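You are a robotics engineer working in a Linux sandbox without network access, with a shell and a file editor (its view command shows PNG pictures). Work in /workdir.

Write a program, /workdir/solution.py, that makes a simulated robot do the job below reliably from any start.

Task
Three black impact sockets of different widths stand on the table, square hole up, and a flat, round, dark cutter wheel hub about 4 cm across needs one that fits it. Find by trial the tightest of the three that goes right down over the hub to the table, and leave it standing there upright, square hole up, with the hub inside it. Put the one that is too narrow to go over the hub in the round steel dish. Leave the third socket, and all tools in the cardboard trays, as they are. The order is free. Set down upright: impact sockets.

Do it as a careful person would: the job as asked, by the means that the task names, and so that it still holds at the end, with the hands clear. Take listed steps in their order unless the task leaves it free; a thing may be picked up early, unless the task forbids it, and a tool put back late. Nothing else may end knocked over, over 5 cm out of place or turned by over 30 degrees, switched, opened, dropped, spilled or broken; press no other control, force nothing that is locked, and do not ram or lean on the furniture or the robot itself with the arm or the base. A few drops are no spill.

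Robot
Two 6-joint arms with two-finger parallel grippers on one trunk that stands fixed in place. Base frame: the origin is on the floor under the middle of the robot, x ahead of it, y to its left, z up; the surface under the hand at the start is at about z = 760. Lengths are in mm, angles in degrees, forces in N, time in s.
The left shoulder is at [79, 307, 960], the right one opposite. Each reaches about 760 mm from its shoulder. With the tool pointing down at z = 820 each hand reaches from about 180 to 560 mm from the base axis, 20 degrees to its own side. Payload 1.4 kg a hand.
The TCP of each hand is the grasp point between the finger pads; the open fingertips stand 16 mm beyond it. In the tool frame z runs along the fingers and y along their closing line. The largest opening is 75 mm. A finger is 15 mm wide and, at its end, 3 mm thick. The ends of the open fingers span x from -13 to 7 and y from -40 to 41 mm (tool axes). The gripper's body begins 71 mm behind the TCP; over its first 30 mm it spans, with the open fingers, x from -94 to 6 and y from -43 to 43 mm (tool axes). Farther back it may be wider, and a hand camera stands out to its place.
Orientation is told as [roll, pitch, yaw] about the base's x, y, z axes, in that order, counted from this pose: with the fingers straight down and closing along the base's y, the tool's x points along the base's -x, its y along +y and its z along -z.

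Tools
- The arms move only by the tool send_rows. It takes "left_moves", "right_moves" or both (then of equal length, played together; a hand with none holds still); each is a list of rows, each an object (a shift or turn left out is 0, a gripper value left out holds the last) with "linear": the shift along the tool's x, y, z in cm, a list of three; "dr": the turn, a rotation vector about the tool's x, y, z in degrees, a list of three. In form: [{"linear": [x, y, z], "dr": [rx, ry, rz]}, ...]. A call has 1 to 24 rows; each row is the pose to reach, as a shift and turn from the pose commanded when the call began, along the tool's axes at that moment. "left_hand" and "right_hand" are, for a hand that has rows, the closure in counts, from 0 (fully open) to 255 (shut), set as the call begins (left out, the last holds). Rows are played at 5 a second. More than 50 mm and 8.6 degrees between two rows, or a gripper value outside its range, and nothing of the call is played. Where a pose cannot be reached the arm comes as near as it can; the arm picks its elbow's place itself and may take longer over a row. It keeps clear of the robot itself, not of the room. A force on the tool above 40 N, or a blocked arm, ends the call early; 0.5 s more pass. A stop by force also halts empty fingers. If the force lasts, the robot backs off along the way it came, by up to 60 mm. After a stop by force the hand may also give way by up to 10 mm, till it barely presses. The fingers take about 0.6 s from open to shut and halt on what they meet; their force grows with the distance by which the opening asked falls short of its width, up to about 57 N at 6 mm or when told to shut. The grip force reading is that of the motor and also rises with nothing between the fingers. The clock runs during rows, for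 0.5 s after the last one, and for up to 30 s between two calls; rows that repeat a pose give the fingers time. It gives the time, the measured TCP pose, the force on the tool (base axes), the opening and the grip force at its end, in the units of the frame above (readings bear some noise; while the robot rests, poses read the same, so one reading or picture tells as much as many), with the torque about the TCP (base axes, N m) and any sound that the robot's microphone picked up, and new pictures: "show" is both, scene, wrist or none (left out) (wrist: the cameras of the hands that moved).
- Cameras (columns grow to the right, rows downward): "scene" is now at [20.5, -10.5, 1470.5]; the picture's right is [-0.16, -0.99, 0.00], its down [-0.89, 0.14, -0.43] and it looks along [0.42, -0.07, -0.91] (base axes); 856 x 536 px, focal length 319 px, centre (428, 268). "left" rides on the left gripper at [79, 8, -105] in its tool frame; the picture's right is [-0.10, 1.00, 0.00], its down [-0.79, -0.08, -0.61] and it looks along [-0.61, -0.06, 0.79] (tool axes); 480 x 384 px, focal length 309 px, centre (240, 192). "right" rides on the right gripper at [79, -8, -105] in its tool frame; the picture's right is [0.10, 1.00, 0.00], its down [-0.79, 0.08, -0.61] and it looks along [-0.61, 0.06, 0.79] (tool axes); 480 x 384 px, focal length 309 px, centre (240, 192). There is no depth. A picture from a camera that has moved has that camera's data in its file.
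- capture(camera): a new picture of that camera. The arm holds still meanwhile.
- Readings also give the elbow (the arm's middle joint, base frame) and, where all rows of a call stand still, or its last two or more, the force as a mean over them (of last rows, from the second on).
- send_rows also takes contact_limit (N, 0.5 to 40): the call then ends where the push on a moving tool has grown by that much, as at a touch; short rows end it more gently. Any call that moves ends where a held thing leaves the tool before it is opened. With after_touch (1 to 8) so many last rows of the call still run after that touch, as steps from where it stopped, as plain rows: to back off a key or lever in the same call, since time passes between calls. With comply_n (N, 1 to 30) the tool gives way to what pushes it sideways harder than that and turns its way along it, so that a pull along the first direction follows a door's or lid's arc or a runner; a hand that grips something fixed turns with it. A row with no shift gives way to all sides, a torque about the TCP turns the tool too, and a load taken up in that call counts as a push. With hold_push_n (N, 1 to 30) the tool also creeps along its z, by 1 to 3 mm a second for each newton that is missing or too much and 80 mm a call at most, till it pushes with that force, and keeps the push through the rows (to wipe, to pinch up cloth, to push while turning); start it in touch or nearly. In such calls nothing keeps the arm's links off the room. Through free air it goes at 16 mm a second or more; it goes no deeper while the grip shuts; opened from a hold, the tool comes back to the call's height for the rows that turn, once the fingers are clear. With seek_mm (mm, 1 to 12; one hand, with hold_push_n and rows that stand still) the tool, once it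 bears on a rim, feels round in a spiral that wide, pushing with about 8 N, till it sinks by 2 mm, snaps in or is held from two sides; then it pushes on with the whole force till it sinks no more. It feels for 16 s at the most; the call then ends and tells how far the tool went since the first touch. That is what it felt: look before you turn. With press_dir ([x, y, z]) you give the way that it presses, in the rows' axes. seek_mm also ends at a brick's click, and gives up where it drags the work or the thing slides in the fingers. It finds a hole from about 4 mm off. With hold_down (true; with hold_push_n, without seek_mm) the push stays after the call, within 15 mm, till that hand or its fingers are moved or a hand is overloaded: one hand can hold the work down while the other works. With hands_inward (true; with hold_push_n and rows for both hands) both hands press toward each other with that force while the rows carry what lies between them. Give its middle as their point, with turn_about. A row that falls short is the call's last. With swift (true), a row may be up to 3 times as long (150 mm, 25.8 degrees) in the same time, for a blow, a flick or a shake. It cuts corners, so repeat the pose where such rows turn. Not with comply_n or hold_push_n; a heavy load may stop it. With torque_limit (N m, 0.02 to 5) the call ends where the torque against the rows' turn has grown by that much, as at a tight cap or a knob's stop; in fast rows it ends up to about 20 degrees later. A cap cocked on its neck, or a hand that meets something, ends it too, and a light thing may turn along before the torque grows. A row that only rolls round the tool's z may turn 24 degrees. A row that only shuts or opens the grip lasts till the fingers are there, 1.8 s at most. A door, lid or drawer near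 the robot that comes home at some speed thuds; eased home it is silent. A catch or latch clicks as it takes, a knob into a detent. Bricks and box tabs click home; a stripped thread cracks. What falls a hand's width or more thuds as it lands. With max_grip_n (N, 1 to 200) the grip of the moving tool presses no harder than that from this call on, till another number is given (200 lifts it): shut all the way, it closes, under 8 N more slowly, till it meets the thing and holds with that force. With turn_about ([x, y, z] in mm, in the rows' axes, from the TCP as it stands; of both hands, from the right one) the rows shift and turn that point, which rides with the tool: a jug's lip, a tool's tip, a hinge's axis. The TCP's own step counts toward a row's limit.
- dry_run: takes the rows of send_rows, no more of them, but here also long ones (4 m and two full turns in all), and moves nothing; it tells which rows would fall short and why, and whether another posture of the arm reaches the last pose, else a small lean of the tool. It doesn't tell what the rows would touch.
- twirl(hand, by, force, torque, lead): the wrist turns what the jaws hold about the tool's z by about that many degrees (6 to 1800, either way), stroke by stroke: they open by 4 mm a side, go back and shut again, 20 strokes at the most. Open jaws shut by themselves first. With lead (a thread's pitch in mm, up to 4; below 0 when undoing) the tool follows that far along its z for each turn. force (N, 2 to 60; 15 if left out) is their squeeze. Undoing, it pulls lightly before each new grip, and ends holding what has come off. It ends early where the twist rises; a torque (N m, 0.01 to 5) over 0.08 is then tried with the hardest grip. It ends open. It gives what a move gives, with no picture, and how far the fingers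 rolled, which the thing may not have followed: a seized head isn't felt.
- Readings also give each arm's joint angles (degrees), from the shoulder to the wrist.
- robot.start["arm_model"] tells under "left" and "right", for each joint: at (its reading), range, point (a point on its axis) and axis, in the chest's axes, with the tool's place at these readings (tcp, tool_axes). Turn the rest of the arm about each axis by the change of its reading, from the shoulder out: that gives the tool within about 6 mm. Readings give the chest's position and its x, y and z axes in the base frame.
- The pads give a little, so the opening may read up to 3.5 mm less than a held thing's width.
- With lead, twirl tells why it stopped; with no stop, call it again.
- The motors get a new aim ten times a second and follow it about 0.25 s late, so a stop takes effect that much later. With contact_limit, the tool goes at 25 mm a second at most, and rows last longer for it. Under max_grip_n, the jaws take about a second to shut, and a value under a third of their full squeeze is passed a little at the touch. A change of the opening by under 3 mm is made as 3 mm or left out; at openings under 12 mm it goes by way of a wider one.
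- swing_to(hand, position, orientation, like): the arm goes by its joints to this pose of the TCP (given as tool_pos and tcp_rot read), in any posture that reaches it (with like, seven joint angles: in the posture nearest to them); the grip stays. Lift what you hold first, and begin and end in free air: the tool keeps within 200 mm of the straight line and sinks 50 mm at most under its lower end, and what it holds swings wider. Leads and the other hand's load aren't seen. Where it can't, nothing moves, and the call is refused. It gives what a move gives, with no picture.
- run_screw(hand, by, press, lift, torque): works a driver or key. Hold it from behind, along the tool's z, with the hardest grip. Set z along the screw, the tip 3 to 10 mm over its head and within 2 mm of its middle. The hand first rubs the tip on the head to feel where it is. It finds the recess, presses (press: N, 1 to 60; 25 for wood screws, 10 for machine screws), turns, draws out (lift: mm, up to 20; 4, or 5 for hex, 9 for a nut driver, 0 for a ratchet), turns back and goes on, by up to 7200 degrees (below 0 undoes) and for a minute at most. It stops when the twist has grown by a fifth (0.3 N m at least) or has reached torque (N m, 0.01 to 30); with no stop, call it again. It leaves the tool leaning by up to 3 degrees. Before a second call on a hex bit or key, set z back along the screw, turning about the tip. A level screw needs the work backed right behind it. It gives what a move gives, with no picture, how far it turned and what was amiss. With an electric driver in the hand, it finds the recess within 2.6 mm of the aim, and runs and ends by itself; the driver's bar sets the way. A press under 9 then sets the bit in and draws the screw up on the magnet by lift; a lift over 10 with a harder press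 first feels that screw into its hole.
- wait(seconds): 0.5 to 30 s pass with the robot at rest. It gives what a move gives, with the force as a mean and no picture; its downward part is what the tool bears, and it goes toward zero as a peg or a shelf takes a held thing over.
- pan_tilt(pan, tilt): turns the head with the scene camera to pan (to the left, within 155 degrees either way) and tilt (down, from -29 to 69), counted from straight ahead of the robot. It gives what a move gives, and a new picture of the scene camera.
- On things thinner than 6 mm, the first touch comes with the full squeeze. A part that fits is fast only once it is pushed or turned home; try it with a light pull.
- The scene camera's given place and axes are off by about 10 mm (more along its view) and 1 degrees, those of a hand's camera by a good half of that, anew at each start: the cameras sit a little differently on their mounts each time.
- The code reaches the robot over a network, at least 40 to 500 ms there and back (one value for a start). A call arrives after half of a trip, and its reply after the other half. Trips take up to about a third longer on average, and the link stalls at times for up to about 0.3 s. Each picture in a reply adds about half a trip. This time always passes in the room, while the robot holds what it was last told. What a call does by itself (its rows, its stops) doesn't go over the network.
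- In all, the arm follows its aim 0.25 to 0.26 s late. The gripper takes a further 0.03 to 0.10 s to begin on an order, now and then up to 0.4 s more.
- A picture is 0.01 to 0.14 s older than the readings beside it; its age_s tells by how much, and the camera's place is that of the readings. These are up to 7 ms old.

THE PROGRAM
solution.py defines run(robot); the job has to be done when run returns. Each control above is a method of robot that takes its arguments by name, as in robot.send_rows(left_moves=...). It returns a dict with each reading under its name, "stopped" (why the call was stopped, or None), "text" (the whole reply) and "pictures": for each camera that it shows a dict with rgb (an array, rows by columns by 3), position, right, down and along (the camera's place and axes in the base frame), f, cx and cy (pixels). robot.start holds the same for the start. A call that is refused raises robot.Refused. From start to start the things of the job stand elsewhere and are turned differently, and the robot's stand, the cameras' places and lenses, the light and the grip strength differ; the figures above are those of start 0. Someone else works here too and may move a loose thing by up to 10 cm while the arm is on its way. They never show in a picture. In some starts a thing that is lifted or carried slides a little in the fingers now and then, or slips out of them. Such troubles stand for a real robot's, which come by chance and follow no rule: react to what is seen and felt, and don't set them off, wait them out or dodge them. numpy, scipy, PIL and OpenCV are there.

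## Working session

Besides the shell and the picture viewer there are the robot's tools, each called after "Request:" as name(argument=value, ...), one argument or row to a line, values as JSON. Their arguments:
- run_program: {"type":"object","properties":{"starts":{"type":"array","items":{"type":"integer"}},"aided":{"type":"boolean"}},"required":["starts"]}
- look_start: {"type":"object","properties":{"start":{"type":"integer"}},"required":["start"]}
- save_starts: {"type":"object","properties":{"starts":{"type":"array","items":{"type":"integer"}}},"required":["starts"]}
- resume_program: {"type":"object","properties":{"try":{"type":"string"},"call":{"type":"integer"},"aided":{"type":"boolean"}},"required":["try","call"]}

Start 0 reads:
t: 0.0
left_tool_pos: [291.8, 414.2, 970.6]
left_tcp_rot: [0.8, 0.4, 0.2]
left_contact_force: [0.6, 0.1, 0.0]
left_ft_torque: [0.04, -0.01, -0.01]
left_gripper_width: 75.1
left_grasp_force: 0.0
left_joint angles: [-22.1, 5.8, 0.0, 100.6, 73.6, 90.8, -21.9]
left_elbow: [104.1, 318.0, 1223.0]
right_tool_pos: [323.6, -224.5, 972.5]
right_tcp_rot: [0.5, 0.0, 0.0]
right_contact_force: [-0.1, -0.7, -0.4]
right_ft_torque: [-0.01, -0.02, -0.04]
right_gripper_width: 75.1
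right_grasp_force: 0.0
right_joint angles: [13.5, 9.6, 0.0, 95.8, 74.4, 89.5, 13.6]
right_elbow: [122.0, -284.9, 1219.9]
chest position: [0.0, -0.0, 960.0]
chest axes: [[1.0, -0.0002, 0.0], [0.0002, 1.0, 0.0], [0.0, 0.0, 1.0]]
head pan, tilt: [-9.0, 64.8]
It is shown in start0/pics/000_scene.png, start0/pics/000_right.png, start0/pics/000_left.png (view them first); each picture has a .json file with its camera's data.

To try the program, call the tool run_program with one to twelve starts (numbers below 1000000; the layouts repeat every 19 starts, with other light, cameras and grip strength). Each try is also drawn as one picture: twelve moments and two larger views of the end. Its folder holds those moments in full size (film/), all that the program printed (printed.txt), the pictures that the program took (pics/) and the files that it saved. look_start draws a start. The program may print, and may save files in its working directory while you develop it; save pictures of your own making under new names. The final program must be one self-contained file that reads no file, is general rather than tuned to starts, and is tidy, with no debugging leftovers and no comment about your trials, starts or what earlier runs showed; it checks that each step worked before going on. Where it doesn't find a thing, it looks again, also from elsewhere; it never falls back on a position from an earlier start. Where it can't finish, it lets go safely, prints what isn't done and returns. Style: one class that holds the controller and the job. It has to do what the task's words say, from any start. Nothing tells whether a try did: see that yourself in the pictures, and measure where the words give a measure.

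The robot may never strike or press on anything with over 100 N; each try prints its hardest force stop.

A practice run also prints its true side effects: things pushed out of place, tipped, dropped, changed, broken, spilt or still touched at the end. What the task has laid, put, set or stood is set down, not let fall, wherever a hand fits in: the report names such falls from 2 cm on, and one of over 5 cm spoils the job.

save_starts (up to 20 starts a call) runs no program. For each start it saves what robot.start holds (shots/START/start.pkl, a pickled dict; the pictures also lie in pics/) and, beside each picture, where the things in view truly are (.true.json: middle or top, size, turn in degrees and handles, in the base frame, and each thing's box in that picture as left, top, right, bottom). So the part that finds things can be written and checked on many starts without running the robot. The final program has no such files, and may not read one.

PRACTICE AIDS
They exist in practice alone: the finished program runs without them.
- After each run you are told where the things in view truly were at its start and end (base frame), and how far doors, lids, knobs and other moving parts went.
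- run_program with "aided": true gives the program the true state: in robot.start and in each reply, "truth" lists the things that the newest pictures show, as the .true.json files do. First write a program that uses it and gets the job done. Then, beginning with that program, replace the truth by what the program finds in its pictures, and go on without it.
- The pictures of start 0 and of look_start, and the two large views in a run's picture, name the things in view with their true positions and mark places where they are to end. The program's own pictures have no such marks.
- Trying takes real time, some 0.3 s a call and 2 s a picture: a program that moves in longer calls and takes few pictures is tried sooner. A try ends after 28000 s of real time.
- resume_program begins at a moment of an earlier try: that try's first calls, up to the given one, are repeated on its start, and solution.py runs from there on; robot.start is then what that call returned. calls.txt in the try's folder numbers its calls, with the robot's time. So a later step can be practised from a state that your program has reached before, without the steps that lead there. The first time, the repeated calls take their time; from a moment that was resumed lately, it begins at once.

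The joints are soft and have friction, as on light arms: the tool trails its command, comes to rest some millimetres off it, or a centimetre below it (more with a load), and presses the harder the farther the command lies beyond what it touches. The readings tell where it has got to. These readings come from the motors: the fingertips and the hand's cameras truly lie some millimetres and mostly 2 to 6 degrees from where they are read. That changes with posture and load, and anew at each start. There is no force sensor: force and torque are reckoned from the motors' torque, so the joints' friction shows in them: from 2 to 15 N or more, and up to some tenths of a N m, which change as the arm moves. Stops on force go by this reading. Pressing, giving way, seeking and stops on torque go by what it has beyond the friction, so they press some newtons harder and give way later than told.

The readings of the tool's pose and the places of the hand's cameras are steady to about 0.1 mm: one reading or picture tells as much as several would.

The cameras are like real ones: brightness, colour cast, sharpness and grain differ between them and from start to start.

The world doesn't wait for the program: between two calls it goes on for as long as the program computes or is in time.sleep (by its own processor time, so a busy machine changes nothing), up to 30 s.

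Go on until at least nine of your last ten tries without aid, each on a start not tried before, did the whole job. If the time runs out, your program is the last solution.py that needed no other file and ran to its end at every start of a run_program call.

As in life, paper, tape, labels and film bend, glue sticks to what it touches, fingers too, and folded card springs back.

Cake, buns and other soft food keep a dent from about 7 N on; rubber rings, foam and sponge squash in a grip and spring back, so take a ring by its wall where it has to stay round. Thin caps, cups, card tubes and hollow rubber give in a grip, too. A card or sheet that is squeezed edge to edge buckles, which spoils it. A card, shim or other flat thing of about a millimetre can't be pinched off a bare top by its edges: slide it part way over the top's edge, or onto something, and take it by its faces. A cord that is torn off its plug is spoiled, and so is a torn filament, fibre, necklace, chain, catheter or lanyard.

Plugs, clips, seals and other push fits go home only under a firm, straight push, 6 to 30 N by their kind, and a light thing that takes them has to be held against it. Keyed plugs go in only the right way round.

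```bash
cd /workdir; ls -laR . | head -50; cat start0/pics/*.json; nproc; free -g; python3 -c "import numpy, scipy, cv2, PIL; print(numpy.__version__, scipy.__version__, cv2.__version__, PIL.__version__)"
```

```text
.:
total 16
drwxr-xr-x  4 agent agent 4096 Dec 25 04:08 .
drwxr-xr-x 22 root  root  4096 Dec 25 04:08 ..
drwxr-xr-x  2 agent agent 4096 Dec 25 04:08 pics
drwxr-xr-x  3 agent agent 4096 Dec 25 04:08 start0

./pics:
total 8
drwxr-xr-x 2 agent agent 4096 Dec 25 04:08 .
drwxr-xr-x 4 agent agent 4096 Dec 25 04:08 ..

./start0:
total 12
drwxr-xr-x 3 agent agent 4096 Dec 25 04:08 .
drwxr-xr-x 4 agent agent 4096 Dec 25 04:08 ..
drwxr-xr-x 2 agent agent 4096 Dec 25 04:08 pics

./start0/pics:
total 1088
drwxr-xr-x 2 agent agent   4096 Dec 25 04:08 .
drwxr-xr-x 3 agent agent   4096 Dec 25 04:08 ..
-rw-r--r-- 1 agent agent    197 Jan  1  1970 000_left.json
-rw-r--r-- 1 agent agent 229646 Jan  1  1970 000_left.png
-rw-r--r-- 1 agent agent    195 Jan  1  1970 000_right.json
-rw-r--r-- 1 agent agent 232899 Jan  1  1970 000_right.png
-rw-r--r-- 1 agent agent    195 Jan  1  1970 000_scene.json
-rw-r--r-- 1 agent agent 623316 Jan  1  1970 000_scene.png
{"position": [214.7, 420.7, 1076.4], "right": [0.0952, 0.9953, 0.0129], "down": [0.7915, -0.0836, 0.6054], "along": [0.6037, -0.0475, -0.7957], "f": 308.9, "cx": 240.0, "cy": 192.0, "age_s": 0.046}{"position": [245.7, -233.0, 1076.9], "right": [-0.0965, 0.9953, 0.009], "down": [0.787, 0.0707, 0.6129], "along": [0.6094, 0.0662, -0.7901], "f": 308.9, "cx": 240.0, "cy": 192.0, "age_s": 0.051}{"position": [20.5, -10.5, 1470.5], "right": [-0.1558, -0.9878, 0.0], "down": [-0.8941, 0.141, -0.4251], "along": [0.4199, -0.0662, -0.9051], "f": 319.0, "cx": 428.0, "cy": 268.0, "age_s": 0.036}2
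               total        used        free      shared  buff/cache   available
Mem:               3           0           3           0           0           3
Swap:              0           0           0
2.3.5 1.16.1 4.12.0 12.3.0
```

View /workdir/start0/pics/000_scene.png

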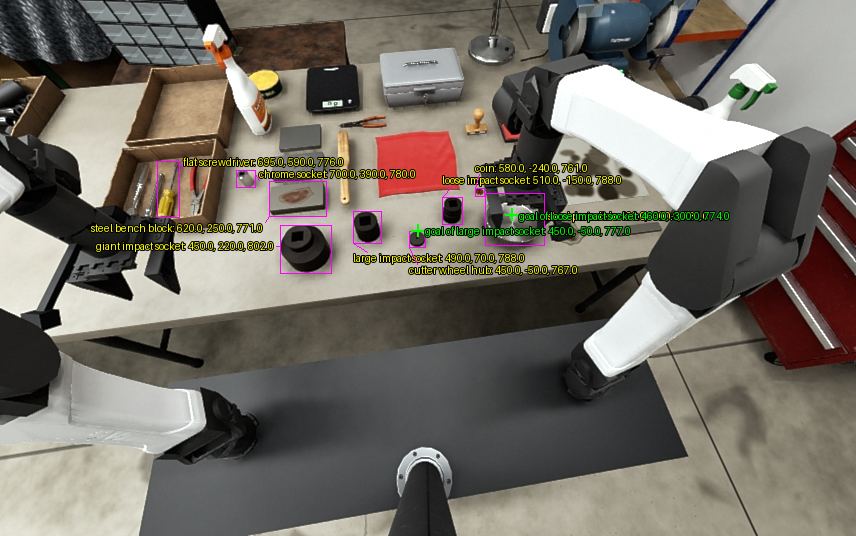

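View /workdir/start0/pics/000_right.png

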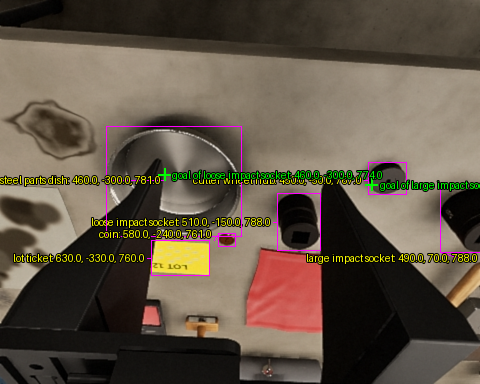

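View /workdir/start0/pics/000_left.png

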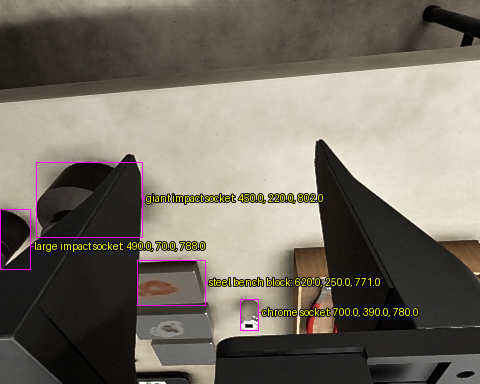

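Request:
save_starts(
  starts=[0,1,2,3,4,5,6,7,8,9,10,11,12,13,14,15,16,17,18],
)

```text
shots/0: start.pkl, pics/000_scene.true.json, pics/000_right.true.json, pics/000_left.true.json
shots/1: start.pkl, pics/000_scene.true.json, pics/000_right.true.json, pics/000_left.true.json
shots/2: start.pkl, pics/000_scene.true.json, pics/000_right.true.json, pics/000_left.true.json
shots/3: start.pkl, pics/000_scene.true.json, pics/000_right.true.json, pics/000_left.true.json
shots/4: start.pkl, pics/000_scene.true.json, pics/000_right.true.json, pics/000_left.true.json
shots/5: start.pkl, pics/000_scene.true.json, pics/000_right.true.json, pics/000_left.true.json
shots/6: start.pkl, pics/000_scene.true.json, pics/000_right.true.json, pics/000_left.true.json
shots/7: start.pkl, pics/000_scene.true.json, pics/000_right.true.json, pics/000_left.true.json
shots/8: start.pkl, pics/000_scene.true.json, pics/000_right.true.json, pics/000_left.true.json
shots/9: start.pkl, pics/000_scene.true.json, pics/000_right.true.json, pics/000_left.true.json
shots/10: start.pkl, pics/000_scene.true.json, pics/000_right.true.json, pics/000_left.true.json
shots/11: start.pkl, pics/000_scene.true.json, pics/000_right.true.json, pics/000_left.true.json
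shots/12: start.pkl, pics/000_scene.true.json, pics/000_right.true.json, pics/000_left.true.json
shots/13: start.pkl, pics/000_scene.true.json, pics/000_right.true.json, pics/000_left.true.json
shots/14: start.pkl, pics/000_scene.true.json, pics/000_right.true.json, pics/000_left.true.json
shots/15: start.pkl, pics/000_scene.true.json, pics/000_right.true.json, pics/000_left.true.json
shots/16: start.pkl, pics/000_scene.true.json, pics/000_right.true.json, pics/000_left.true.json
shots/17: start.pkl, pics/000_scene.true.json, pics/000_right.true.json, pics/000_left.true.json
shots/18: start.pkl, pics/000_scene.true.json, pics/000_right.true.json, pics/000_left.true.json
```

```bash
cd /workdir; ls -R shots/0; cat shots/0/pics/000_scene.true.json; python3 -c "
import pickle
s=pickle.load(open('shots/0/start.pkl','rb'))
for k,v in s.items():
    if k=='pictures':
        for c,p in v.items():
            print(c,{kk:(vv if kk!='rgb' else vv.shape) for kk,vv in p.items()})
    else: print(k,repr(v))
"
```

```text
shots/0:
pics
start.pkl

shots/0/pics:
000_left.json
000_left.png
000_left.true.json
000_right.json
000_right.png
000_right.true.json
000_scene.json
000_scene.png
000_scene.true.json
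{"time_s": 0.0, "things": [{"name": "large impact socket", "centre": [490.0, 70.0, 788.0], "size": [60.0, 60.0, 56.0], "yaw": -90.0, "tilt": 0, "foot_top_z": [760.0, 816.0], "box": [353, 211, 381, 243]}, {"name": "cutter wheel hub", "centre": [450.0, -50.0, 767.0], "size": [39.0, 39.0, 14.0], "yaw": -90.0, "tilt": 0, "foot_top_z": [760.0, 774.0], "box": [409, 231, 425, 247]}, {"name": "loose impact socket", "centre": [510.0, -150.0, 788.0], "size": [50.0, 50.0, 56.0], "yaw": -90.0, "tilt": 0, "foot_top_z": [760.0, 816.0], "box": [442, 197, 462, 224]}, {"name": "dish", "top": [460.0, -300.0, 774.0], "size": [94.0, 94.0], "yaw": -90.0}, {"name": "giant impact socket", "centre": [450.0, 220.0, 802.0], "size": [104.0, 104.0, 84.0], "yaw": -90.0, "tilt": 0, "foot_top_z": [760.0, 844.0], "box": [280, 225, 331, 273]}, {"name": "steel parts dish", "centre": [460.0, -300.0, 781.0], "size": [150.0, 146.0, 42.0], "yaw": -90.0, "tilt": 0, "foot_top_z": [760.0, 802.0], "box": [485, 193, 544, 245]}, {"name": "coin", "centre": [580.0, -240.0, 761.0], "size": [24.0, 24.0, 2.0], "yaw": -90.0, "tilt": 0, "foot_top_z": [760.0, 762.0], "box": [475, 188, 484, 196]}, {"name": "lot ticket", "centre": [630.0, -330.0, 760.0], "size": [127.0, 76.0, 1.0], "yaw": -90.0, "tilt": 0, "foot_top_z": [760.0, 761.0]}, {"name": "steel bench block", "centre": [620.0, 250.0, 771.0], "size": [140.0, 80.0, 22.0], "yaw": -90.0, "tilt": 0, "foot_top_z": [760.0, 782.0], "box": [269, 181, 326, 216]}, {"name": "flat screwdriver", "centre": [695.0, 590.0, 776.0], "size": [200.0, 28.0, 25.0], "yaw": 0.0, "tilt": 0, "foot_top_z": [764.0, 788.0], "box": [157, 161, 179, 217]}, {"name": "chrome socket", "centre": [700.0, 390.0, 780.0], "size": [29.0, 31.0, 40.0], "yaw": -90.0, "tilt": 0, "foot_top_z": [760.0, 800.0], "box":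 [236, 170, 255, 187]}]}stopped None
text 't: 0.0\nleft_tool_pos: [291.8, 414.2, 970.6]\nleft_tcp_rot: [0.8, 0.4, 0.2]\nleft_contact_force: [0.6, 0.1, 0.0]\nleft_ft_torque: [0.04, -0.01, -0.01]\nleft_gripper_width: 75.1\nleft_grasp_force: 0.0\nleft_joint angles: [-22.1, 5.8, 0.0, 100.6, 73.6, 90.8, -21.9]\nleft_elbow: [104.1, 318.0, 1223.0]\nright_tool_pos: [323.6, -224.5, 972.5]\nright_tcp_rot: [0.5, 0.0, 0.0]\nright_contact_force: [-0.1, -0.7, -0.4]\nright_ft_torque: [-0.01, -0.02, -0.04]\nright_gripper_width: 75.1\nright_grasp_force: 0.0\nright_joint angles: [13.5, 9.6, 0.0, 95.8, 74.4, 89.5, 13.6]\nright_elbow: [122.0, -284.9, 1219.9]\nchest position: [0.0, -0.0, 960.0]\nchest axes: [[1.0, -0.0002, 0.0], [0.0002, 1.0, 0.0], [0.0, 0.0, 1.0]]\nhead pan, tilt: [-9.0, 64.8]'
t 0.0
left_tool_pos [291.8, 414.2, 970.6]
left_tcp_rot [0.8, 0.4, 0.2]
left_contact_force [0.6, 0.1, 0.0]
left_ft_torque [0.04, -0.01, -0.01]
left_gripper_width 75.1
left_grasp_force 0.0
left_joint angles [-22.1, 5.8, 0.0, 100.6, 73.6, 90.8, -21.9]
left_elbow [104.1, 318.0, 1223.0]
right_tool_pos [323.6, -224.5, 972.5]
right_tcp_rot [0.5, 0.0, 0.0]
right_contact_force [-0.1, -0.7, -0.4]
right_ft_torque [-0.01, -0.02, -0.04]
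right_gripper_width 75.1
right_grasp_force 0.0
right_joint angles [13.5, 9.6, 0.0, 95.8, 74.4, 89.5, 13.6]
right_elbow [122.0, -284.9, 1219.9]
chest position [0.0, -0.0, 960.0]
chest axes [[1.0, -0.0002, 0.0], [0.0002, 1.0, 0.0], [0.0, 0.0, 1.0]]
head pan, tilt [-9.0, 64.8]
scene {'position': array([  20.5,  -10.5, 1470.5]), 'right': array([-0.1558, -0.9878,  0.    ]), 'down': array([-0.8941,  0.141 , -0.4251]), 'along': array([ 0.4199, -0.0662, -0.9051]), 'f': 319.0, 'cx': 428.0, 'cy': 268.0, 'age_s': 0.036, 'rgb': (536, 856, 3)}
right {'position': array([ 245.7, -233. , 1076.9]), 'right': array([-0.0965,  0.9953,  0.009 ]), 'down': array([0.787 , 0.0707, 0.6129]), 'along': array([ 0.6094,  0.0662, -0.7901]), 'f': 308.9, 'cx': 240.0, 'cy': 192.0, 'age_s': 0.051, 'rgb': (384, 480, 3)}
left {'position': array([ 214.7,  420.7, 1076.4]), 'right': array([0.0952, 0.9953, 0.0129]), 'down': array([ 0.7915, -0.0836,  0.6054]), 'along': array([ 0.6037, -0.0475, -0.7957]), 'f': 308.9, 'cx': 240.0, 'cy': 192.0, 'age_s': 0.046, 'rgb': (384, 480, 3)}
arm_model {'left': {'at': [-22.08, 5.85, 0.0, 100.63, 73.58, 90.83, -21.9], 'range': [[-148.0, 173.0], [-88.0, 118.0], [0.0, 0.0], [2.0, 175.0], [-88.0, 88.0], [2.0, 178.0], [-118.0, 118.0]], 'point': [[60.0, 300.0, -40.9], [78.5, 307.5, 0.0], [78.5, 307.5, 0.0], [103.5, 317.6, 262.6], [336.9, 412.3, 250.7], [373.5, 427.2, 176.6], [336.6, 412.8, 141.4]], 'axis': [[0.0, 0.0, -1.0], [-0.3759, 0.9267, 0.0], [0.0, 0.0, 0.0], [-0.3759, 0.9267, 0.0], [-0.3759, 0.9267, 0.0], [0.9267, 0.3759, -0.001], [0.0064, -0.0131, 0.9999]], 'slides': [False, False, False, False, False, False, False], 'tcp': [291.8, 414.4, 10.7], 'tool_axes': [[-1.0, -0.0032, 0.0063], [-0.0031, 0.9999, 0.0131], [-0.0064, 0.0131, -0.9999]]}, 'right': {'at': [13.54, 9.64, 0.0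, 95.8, 74.4, 89.54, 13.56], 'range': [[-148.0, 173.0], [-88.0, 118.0], [0.0, 0.0], [2.0, 175.0], [-88.0, 88.0], [2.0, 178.0], [-118.0, 118.0]], 'point': [[60.0, -300.0, -40.9], [79.4, -295.3, 0.0], [79.4, -295.3, 0.0], [122.4, -284.9, 260.3], [367.5, -225.9, 252.9], [406.1, -216.6, 179.0], [367.8, -225.6, 143.6]], 'axis': [[0.0, 0.0, 1.0], [-0.2341, 0.9722, 0.0], [0.0, 0.0, 0.0], [-0.2341, 0.9722, 0.0], [-0.2341, 0.9722, 0.0], [-0.9722, -0.2341, -0.0028], [0.0008, 0.0085, -1.0]], 'slides': [False, False, False, False, False, False, False], 'tcp': [323.9, -224.5, 12.5], 'tool_axes': [[-1.0, 0.0003, -0.0008], [0.0003, 1.0, 0.0085], [0.0008, 0.0085, -1.0]]}}
```

```bash
cd /workdir; python3 -c "
import json,pickle
for i in range(19):
    t=json.load(open(f'shots/{i}/pics/000_scene.true.json'))['things']
    s=pickle.load(open(f'shots/{i}/start.pkl','rb'))
    print('---',i,s['left_tool_pos'],s['right_tool_pos'],s['head pan, tilt'],s['pictures']['scene']['position'],s['pictures']['scene']['f'],s['pictures']['left']['f'], s['chest position'])
    for o in t:
        if any(k in o['name'] for k in ['impact','hub','dish']): print('  ',o['name'],o.get('centre',o.get('top')),o['size'],o['yaw'],o.get('foot_top_z'))
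    print('     others:',[o['name'] for o in t if not any(k in o['name'] for k in ['impact','hub','dish'])])
"
python3 -c "
from PIL import Image
for k in range(0,19,4):
    W=Image.new('RGB',(856*2,536*2))
    for j in range(4):
        if k+j<19: W.paste(Image.open(f'/workdir/shots/{k+j}/pics/000_scene.png'),((j%2)*856,(j//2)*536))
    W.save(f'/tmp/m{k}.png')
"
```

```text
--- 0 [291.8, 414.2, 970.6] [323.6, -224.5, 972.5] [-9.0, 64.8] [  20.5  -10.5 1470.5] 319.0 308.9 [0.0, -0.0, 960.0]
   large impact socket [490.0, 70.0, 788.0] [60.0, 60.0, 56.0] -90.0 [760.0, 816.0]
   cutter wheel hub [450.0, -50.0, 767.0] [39.0, 39.0, 14.0] -90.0 [760.0, 774.0]
   loose impact socket [510.0, -150.0, 788.0] [50.0, 50.0, 56.0] -90.0 [760.0, 816.0]
   dish [460.0, -300.0, 774.0] [94.0, 94.0] -90.0 None
   giant impact socket [450.0, 220.0, 802.0] [104.0, 104.0, 84.0] -90.0 [760.0, 844.0]
   steel parts dish [460.0, -300.0, 781.0] [150.0, 146.0, 42.0] -90.0 [760.0, 802.0]
     others: ['coin', 'lot ticket', 'steel bench block', 'flat screwdriver', 'chrome socket']
--- 1 [291.0, 413.6, 970.5] [329.1, -282.1, 998.7] [-2.6, 56.1] [  33.3   -3.6 1481.8] 349.9 308.9 [0.2, -0.1, 960.1]
   large impact socket [490.0, 70.0, 788.0] [60.0, 60.0, 56.0] -90.0 [760.0, 816.0]
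   cutter wheel hub [450.0, -50.0, 767.0] [39.0, 39.0, 14.0] -90.0 [760.0, 774.0]
   loose impact socket [510.0, -150.0, 788.0] [50.0, 50.0, 56.0] -90.0 [760.0, 816.0]
   dish [460.0, -300.0, 774.0] [94.0, 94.0] -90.0 None
   giant impact socket [450.0, 220.0, 802.0] [104.0, 104.0, 84.0] -90.0 [760.0, 844.0]
   steel parts dish [460.0, -300.0, 781.0] [150.0, 146.0, 42.0] -90.0 [760.0, 802.0]
     others: ['coin', 'lot ticket', 'steel bench block', 'steel flat bar', 'flat screwdriver', 'chrome socket']
--- 2 [295.6, 157.6, 972.6] [307.9, -130.4, 996.0] [-5.1, 41.1] [  49.3   -8.6 1504.7] 389.7 308.9 [0.0, -0.1, 960.1]
   large impact socket [690.0, 170.0, 788.0] [60.0, 60.0, 56.0] -90.0 [760.0, 816.0]
   cutter wheel hub [650.0, 50.0, 767.0] [39.0, 39.0, 14.0] -90.0 [760.0, 774.0]
   loose impact socket [710.0, -50.0, 788.0] [50.0, 50.0, 56.0] -90.0 [760.0, 816.0]
   dish [660.0, -200.0, 774.0] [94.0, 94.0] -90.0 None
   giant impact socket [650.0, 320.0, 802.0] [104.0, 104.0, 84.0] -90.0 [760.0, 844.0]
   steel parts dish [660.0, -200.0, 781.0] [150.0, 146.0, 42.0] -90.0 [760.0, 802.0]
     others: []
--- 3 [249.1, 478.1, 998.5] [313.7, -109.3, 972.5] [25.5, 61.7] [  18.8   31.  1474.3] 383.6 308.9 [0.2, 0.1, 960.1]
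   large impact socket [540.0, 220.0, 788.0] [60.0, 60.0, 56.0] -90.0 [760.0, 816.0]
   cutter wheel hub [500.0, 100.0, 767.0] [39.0, 39.0, 14.0] -90.0 [760.0, 774.0]
   loose impact socket [560.0, 0.0, 788.0] [50.0, 50.0, 56.0] -90.0 [760.0, 816.0]
   dish [510.0, -150.0, 774.0] [94.0, 94.0] -90.0 None
   giant impact socket [500.0, 370.0, 802.0] [104.0, 104.0, 84.0] -90.0 [760.0, 844.0]
   steel parts dish [510.0, -150.0, 781.0] [150.0, 146.0, 42.0] -90.0 [760.0, 802.0]
     others: ['coin', 'lot ticket', 'steel flat bar']
--- 4 [279.1, 439.6, 1018.1] [338.9, -201.3, 972.2] [19.4, 60.5] [  23.4   24.5 1475.8] 375.6 308.9 [0.1, -0.2, 959.9]
   large impact socket [540.0, 120.0, 788.0] [60.0, 60.0, 56.0] -90.0 [760.0, 816.0]
   cutter wheel hub [500.0, 0.0, 767.0] [39.0, 39.0, 14.0] -90.0 [760.0, 774.0]
   loose impact socket [560.0, -100.0, 788.0] [50.0, 50.0, 56.0] -90.0 [760.0, 816.0]
   dish [510.0, -250.0, 774.0] [94.0, 94.0] -90.0 None
   giant impact socket [500.0, 270.0, 802.0] [104.0, 104.0, 84.0] -90.0 [760.0, 844.0]
   steel parts dish [510.0, -250.0, 781.0] [150.0, 146.0, 42.0] -90.0 [760.0, 802.0]
     others: ['coin', 'lot ticket', 'steel flat bar']
--- 5 [279.0, 436.1, 970.6] [300.7, -142.1, 972.3] [-4.2, 50.7] [  39.7   -6.3 1489.5] 360.1 308.9 [0.0, 0.1, 960.0]
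   large impact socket [490.0, 120.0, 788.0] [60.0, 60.0, 56.0] -90.0 [760.0, 816.0]
   cutter wheel hub [450.0, 0.0, 767.0] [39.0, 39.0, 14.0] -90.0 [760.0, 774.0]
   loose impact socket [510.0, -100.0, 788.0] [50.0, 50.0, 56.0] -90.0 [760.0, 816.0]
   giant impact socket [450.0, 270.0, 802.0] [104.0, 104.0, 84.0] -90.0 [760.0, 844.0]
   steel parts dish [460.0, -250.0, 781.0] [150.0, 146.0, 42.0] -90.0 [760.0, 802.0]
     others: ['coin', 'steel bench block', 'lot ticket']
--- 6 [234.0, 492.3, 991.9] [260.2, -86.5, 1001.7] [2.1, 59.8] [  28.4    2.7 1476.7] 354.0 308.9 [0.1, -0.1, 960.0]
   large impact socket [590.0, 270.0, 788.0] [60.0, 60.0, 56.0] -90.0 [760.0, 816.0]
   cutter wheel hub [550.0, 150.0, 767.0] [39.0, 39.0, 14.0] -90.0 [760.0, 774.0]
   loose impact socket [610.0, 50.0, 788.0] [50.0, 50.0, 56.0] -90.0 [760.0, 816.0]
   dish [560.0, -100.0, 774.0] [94.0, 94.0] -90.0 None
   giant impact socket [550.0, 420.0, 802.0] [104.0, 104.0, 84.0] -90.0 [760.0, 844.0]
   steel parts dish [560.0, -100.0, 781.0] [150.0, 146.0, 42.0] -90.0 [760.0, 802.0]
     others: []
--- 7 [290.0, 418.3, 970.0] [304.2, -250.1, 972.4] [-11.3, 61.0] [  25.3  -14.2 1475.2] 399.7 308.9 [-0.0, 0.0, 959.9]
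   large impact socket [540.0, 70.0, 788.0] [60.0, 60.0, 56.0] -90.0 [760.0, 816.0]
   cutter wheel hub [500.0, -50.0, 767.0] [39.0, 39.0, 14.0] -90.0 [760.0, 774.0]
   loose impact socket [560.0, -150.0, 788.0] [50.0, 50.0, 56.0] -90.0 [760.0, 816.0]
   dish [510.0, -300.0, 774.0] [94.0, 94.0] -90.0 None
   giant impact socket [500.0, 220.0, 802.0] [104.0, 104.0, 84.0] -90.0 [760.0, 844.0]
   steel parts dish [510.0, -300.0, 781.0] [150.0, 146.0, 42.0] -90.0 [760.0, 802.0]
     others: ['coin', 'lot ticket', 'steel flat bar']
--- 8 [320.2, 100.4, 972.5] [312.7, -235.7, 972.1] [16.1, 60.2] [  25.    20.5 1476.2] 320.8 308.9 [0.2, -0.2, 960.1]
   large impact socket [690.0, 70.0, 788.0] [60.0, 60.0, 56.0] -90.0 [760.0, 816.0]
   cutter wheel hub [650.0, -50.0, 767.0] [39.0, 39.0, 14.0] -90.0 [760.0, 774.0]
   loose impact socket [710.0, -150.0, 788.0] [50.0, 50.0, 56.0] -90.0 [760.0, 816.0]
   dish [660.0, -300.0, 774.0] [94.0, 94.0] -90.0 None
   giant impact socket [650.0, 220.0, 802.0] [104.0, 104.0, 84.0] -90.0 [760.0, 844.0]
   steel parts dish [660.0, -300.0, 781.0] [150.0, 146.0, 42.0] -90.0 [760.0, 802.0]
     others: []
--- 9 [229.0, 501.9, 1012.3] [320.7, -93.2, 972.6] [13.1, 46.8] [  41.8   20.5 1495.4] 346.5 308.9 [0.0, -0.0, 960.0]
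   large impact socket [490.0, 270.0, 788.0] [60.0, 60.0, 56.0] -90.0 [760.0, 816.0]
   cutter wheel hub [450.0, 150.0, 767.0] [39.0, 39.0, 14.0] -90.0 [760.0, 774.0]
   loose impact socket [510.0, 50.0, 788.0] [50.0, 50.0, 56.0] -90.0 [760.0, 816.0]
   dish [460.0, -100.0, 774.0] [94.0, 94.0] -90.0 None
   giant impact socket [450.0, 420.0, 802.0] [104.0, 104.0, 84.0] -90.0 [760.0, 844.0]
   steel parts dish [460.0, -100.0, 781.0] [150.0, 146.0, 42.0] -90.0 [760.0, 802.0]
     others: ['coin', 'lot ticket', 'steel flat bar']
--- 10 [290.5, 418.8, 968.5] [314.9, -237.7, 972.6] [16.3, 61.7] [  23.    20.1 1474.3] 340.2 308.9 [-0.3, 0.1, 960.0]
   large impact socket [540.0, 70.0, 788.0] [60.0, 60.0, 56.0] -90.0 [760.0, 816.0]
   cutter wheel hub [500.0, -50.0, 767.0] [39.0, 39.0, 14.0] -90.0 [760.0, 774.0]
   loose impact socket [560.0, -150.0, 788.0] [50.0, 50.0, 56.0] -90.0 [760.0, 816.0]
   dish [510.0, -300.0, 774.0] [94.0, 94.0] -90.0 None
   giant impact socket [500.0, 220.0, 802.0] [104.0, 104.0, 84.0] -90.0 [760.0, 844.0]
   steel parts dish [510.0, -300.0, 781.0] [150.0, 146.0, 42.0] -90.0 [760.0, 802.0]
     others: ['coin', 'lot ticket']
--- 11 [291.4, 419.3, 1004.5] [327.4, -217.9, 1002.4] [-14.9, 51.4] [  36.1  -22.  1488.4] 341.2 308.9 [0.0, 0.0, 960.0]
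   large impact socket [540.0, 70.0, 788.0] [60.0, 60.0, 56.0] -90.0 [760.0, 816.0]
   cutter wheel hub [500.0, -50.0, 767.0] [39.0, 39.0, 14.0] -90.0 [760.0, 774.0]
   loose impact socket [560.0, -150.0, 788.0] [50.0, 50.0, 56.0] -90.0 [760.0, 816.0]
   dish [510.0, -300.0, 774.0] [94.0, 94.0] -90.0 None
   giant impact socket [500.0, 220.0, 802.0] [104.0, 104.0, 84.0] -90.0 [760.0, 844.0]
   steel parts dish [510.0, -300.0, 781.0] [150.0, 146.0, 42.0] -90.0 [760.0, 802.0]
     others: ['coin', 'lot ticket']
--- 12 [279.1, 440.1, 999.9] [296.4, -151.6, 972.0] [-10.1, 44.5] [  45.1  -16.3 1499.2] 387.1 308.9 [0.1, 0.0, 959.9]
   large impact socket [540.0, 120.0, 788.0] [60.0, 60.0, 56.0] -90.0 [760.0, 816.0]
   cutter wheel hub [500.0, 0.0, 767.0] [39.0, 39.0, 14.0] -90.0 [760.0, 774.0]
   loose impact socket [560.0, -100.0, 788.0] [50.0, 50.0, 56.0] -90.0 [760.0, 816.0]
   giant impact socket [500.0, 270.0, 802.0] [104.0, 104.0, 84.0] -90.0 [760.0, 844.0]
   steel parts dish [510.0, -250.0, 781.0] [150.0, 146.0, 42.0] -90.0 [760.0, 802.0]
     others: ['coin']
--- 13 [250.0, 482.9, 971.5] [265.3, -67.2, 972.4] [-3.4, 53.1] [  36.9   -4.9 1485.9] 393.4 308.9 [0.0, -0.1, 959.9]
   large impact socket [540.0, 220.0, 788.0] [60.0, 60.0, 56.0] -90.0 [760.0, 816.0]
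   cutter wheel hub [500.0, 100.0, 767.0] [39.0, 39.0, 14.0] -90.0 [760.0, 774.0]
   loose impact socket [560.0, 0.0, 788.0] [50.0, 50.0, 56.0] -90.0 [760.0, 816.0]
   dish [510.0, -150.0, 774.0] [94.0, 94.0] -90.0 None
   giant impact socket [500.0, 370.0, 802.0] [104.0, 104.0, 84.0] -90.0 [760.0, 844.0]
   steel parts dish [510.0, -150.0, 781.0] [150.0, 146.0, 42.0] -90.0 [760.0, 802.0]
     others: ['coin']
--- 14 [278.5, 439.8, 992.8] [331.2, -213.9, 971.9] [-3.6, 47.6] [  43.2   -5.7 1494.3] 332.6 308.9 [-0.0, 0.2, 960.1]
   large impact socket [540.0, 120.0, 788.0] [60.0, 60.0, 56.0] -90.0 [760.0, 816.0]
   cutter wheel hub [500.0, 0.0, 767.0] [39.0, 39.0, 14.0] -90.0 [760.0, 774.0]
   loose impact socket [560.0, -100.0, 788.0] [50.0, 50.0, 56.0] -90.0 [760.0, 816.0]
   dish [510.0, -250.0, 774.0] [94.0, 94.0] -90.0 None
   giant impact socket [500.0, 270.0, 802.0] [104.0, 104.0, 84.0] -90.0 [760.0, 844.0]
   steel parts dish [510.0, -250.0, 781.0] [150.0, 146.0, 42.0] -90.0 [760.0, 802.0]
     others: ['coin', 'lot ticket', 'steel flat bar']
--- 15 [263.2, 458.6, 1019.8] [315.1, -106.3, 972.6] [13.0, 63.4] [  21.6   15.6 1472.2] 353.1 308.9 [-0.2, 0.1, 960.1]
   large impact socket [640.0, 170.0, 788.0] [60.0, 60.0, 56.0] -90.0 [760.0, 816.0]
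   cutter wheel hub [600.0, 50.0, 767.0] [39.0, 39.0, 14.0] -90.0 [760.0, 774.0]
   loose impact socket [660.0, -50.0, 788.0] [50.0, 50.0, 56.0] -90.0 [760.0, 816.0]
   dish [610.0, -200.0, 774.0] [94.0, 94.0] -90.0 None
   giant impact socket [600.0, 320.0, 802.0] [104.0, 104.0, 84.0] -90.0 [760.0, 844.0]
   steel parts dish [610.0, -200.0, 781.0] [150.0, 146.0, 42.0] -90.0 [760.0, 802.0]
     others: []
--- 16 [265.8, 461.9, 970.6] [315.9, -109.5, 972.4] [13.6, 51.3] [  36.8   20.1 1488.6] 388.3 308.9 [0.1, -0.3, 960.0]
   large impact socket [540.0, 170.0, 788.0] [60.0, 60.0, 56.0] -90.0 [760.0, 816.0]
   cutter wheel hub [500.0, 50.0, 767.0] [39.0, 39.0, 14.0] -90.0 [760.0, 774.0]
   loose impact socket [560.0, -50.0, 788.0] [50.0, 50.0, 56.0] -90.0 [760.0, 816.0]
   giant impact socket [500.0, 320.0, 802.0] [104.0, 104.0, 84.0] -90.0 [760.0, 844.0]
   steel parts dish [510.0, -200.0, 781.0] [150.0, 146.0, 42.0] -90.0 [760.0, 802.0]
     others: ['coin', 'lot ticket']
--- 17 [291.9, 420.0, 969.3] [330.5, -216.4, 972.6] [7.5, 58.7] [  29.3    9.9 1478.2] 383.9 308.9 [0.1, 0.1, 960.0]
   large impact socket [540.0, 70.0, 788.0] [60.0, 60.0, 56.0] -90.0 [760.0, 816.0]
   cutter wheel hub [500.0, -50.0, 767.0] [39.0, 39.0, 14.0] -90.0 [760.0, 774.0]
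   loose impact socket [560.0, -150.0, 788.0] [50.0, 50.0, 56.0] -90.0 [760.0, 816.0]
   dish [510.0, -300.0, 774.0] [94.0, 94.0] -90.0 None
   giant impact socket [500.0, 220.0, 802.0] [104.0, 104.0, 84.0] -90.0 [760.0, 844.0]
   steel parts dish [510.0, -300.0, 781.0] [150.0, 146.0, 42.0] -90.0 [760.0, 802.0]
     others: ['coin', 'lot ticket']
--- 18 [282.4, 440.1, 998.1] [303.5, -136.7, 973.0] [15.7, 48.4] [  39.1   24.  1493. ] 435.7 308.9 [0.1, 0.1, 959.9]
   large impact socket [490.0, 120.0, 788.0] [60.0, 60.0, 56.0] -90.0 [760.0, 816.0]
   cutter wheel hub [450.0, 0.0, 767.0] [39.0, 39.0, 14.0] -90.0 [760.0, 774.0]
   loose impact socket [510.0, -100.0, 788.0] [50.0, 50.0, 56.0] -90.0 [760.0, 816.0]
   giant impact socket [450.0, 270.0, 802.0] [104.0, 104.0, 84.0] -90.0 [760.0, 844.0]
   steel parts dish [460.0, -250.0, 781.0] [150.0, 146.0, 42.0] -90.0 [760.0, 802.0]
     others: ['coin', 'lot ticket', 'steel bench block']
```

View /tmp/m0.png

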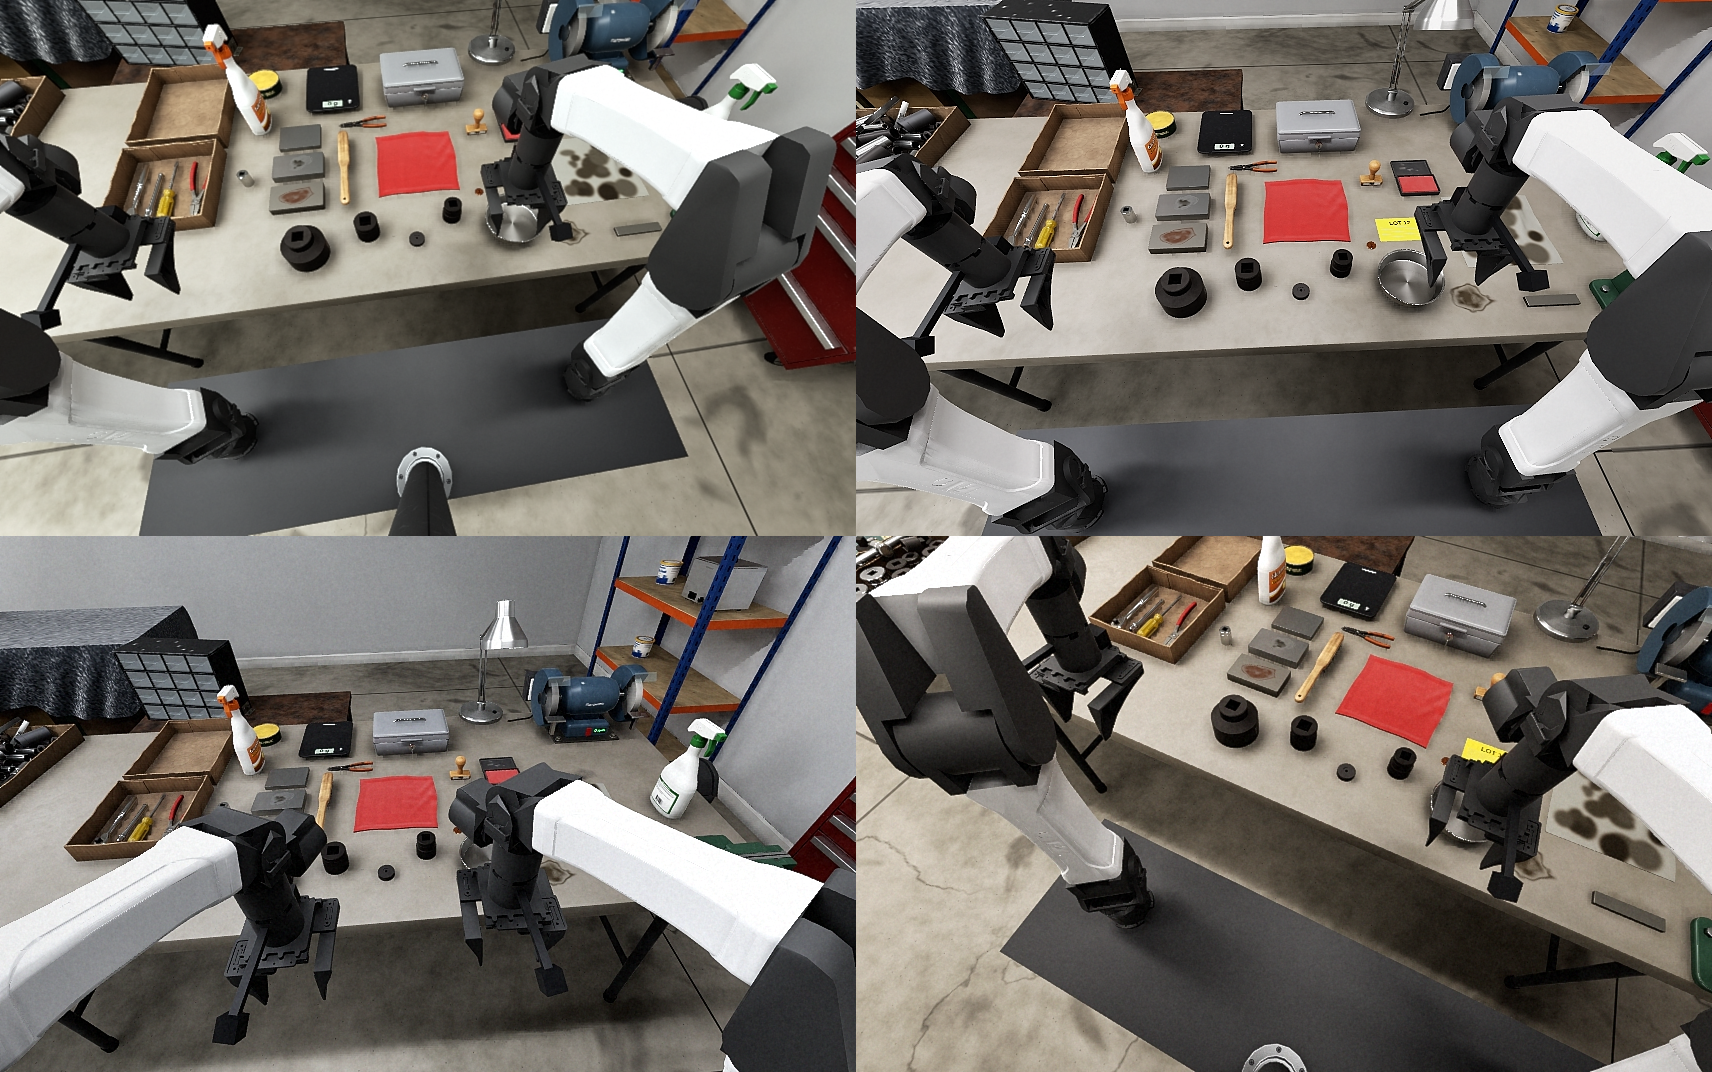

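View /tmp/m8.png

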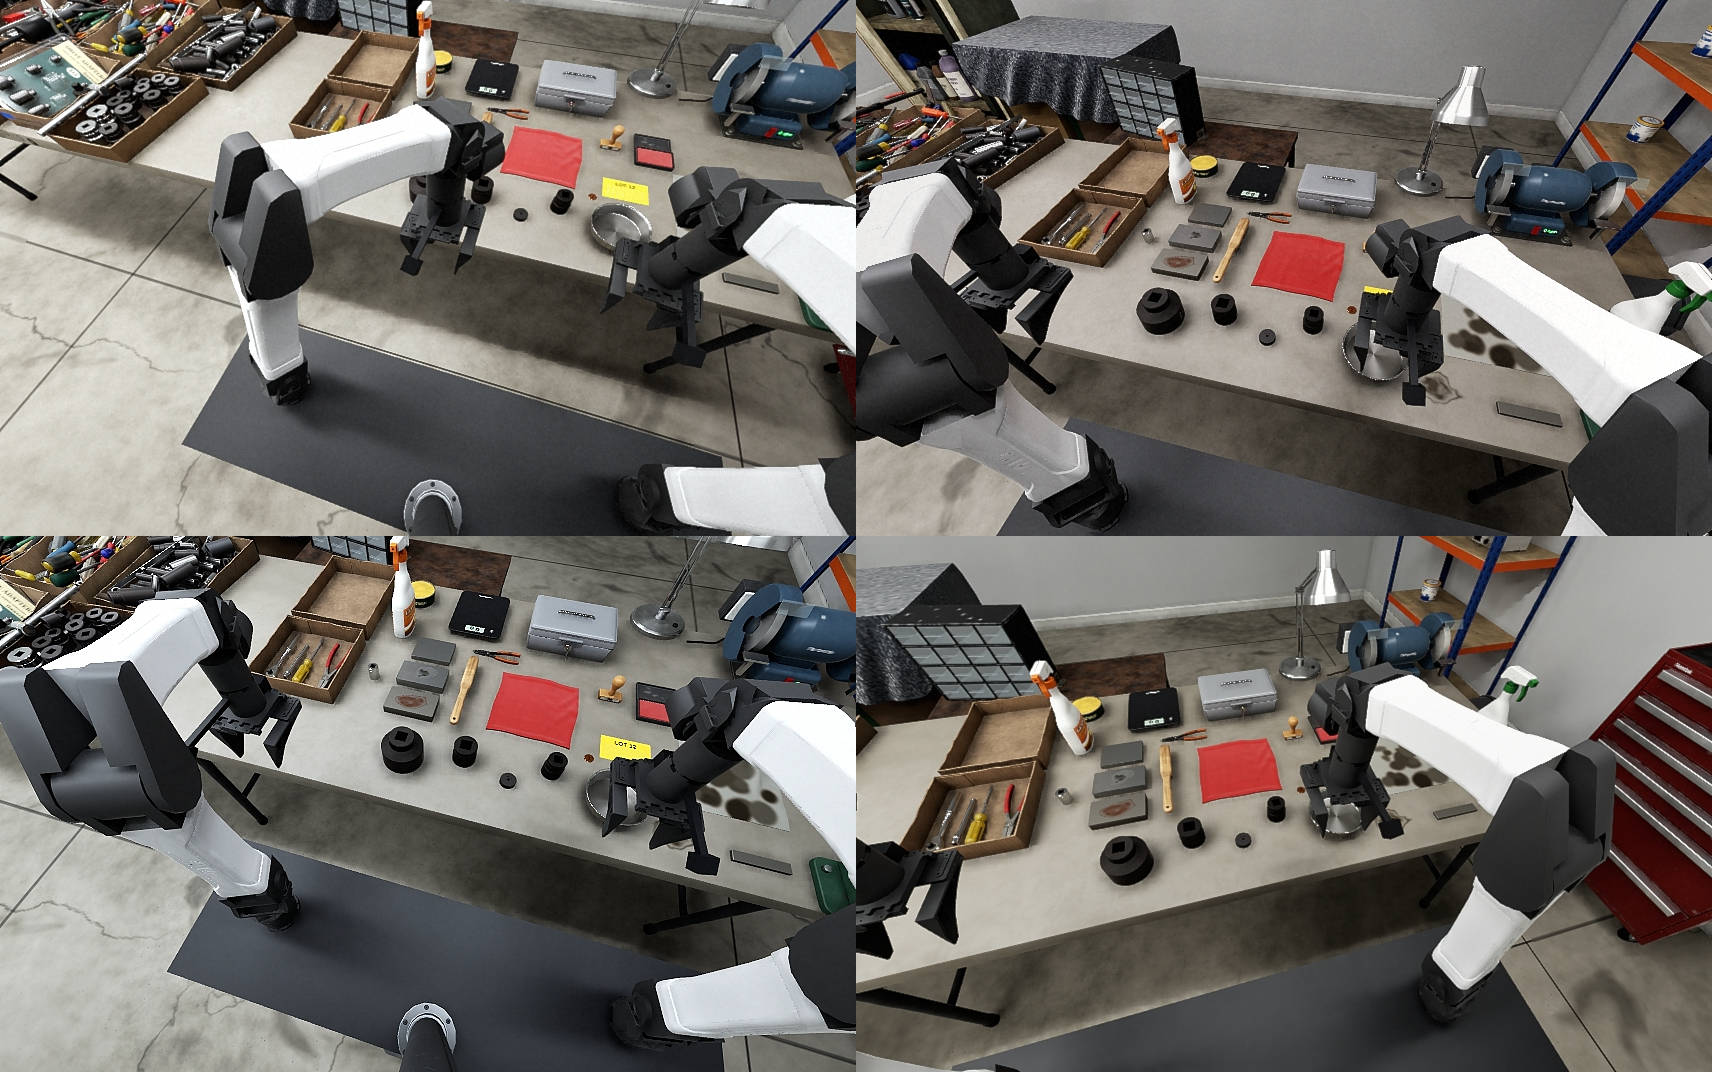

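```bash
cd /workdir; python3 -c "
from PIL import Image
im=Image.open('shots/1/pics/000_scene.png').crop((270,200,620,340)).resize((1750,700),Image.LANCZOS)
a=Image.open('shots/0/pics/000_right.png').resize((875,700),Image.LANCZOS)
b=Image.open('shots/3/pics/000_right.png').resize((875,700),Image.LANCZOS)
W=Image.new('RGB',(1750,1400));W.paste(im,(0,0));W.paste(a,(0,700));W.paste(b,(875,700));W.save('/tmp/z.png')
"
```

```text
(no output)
```

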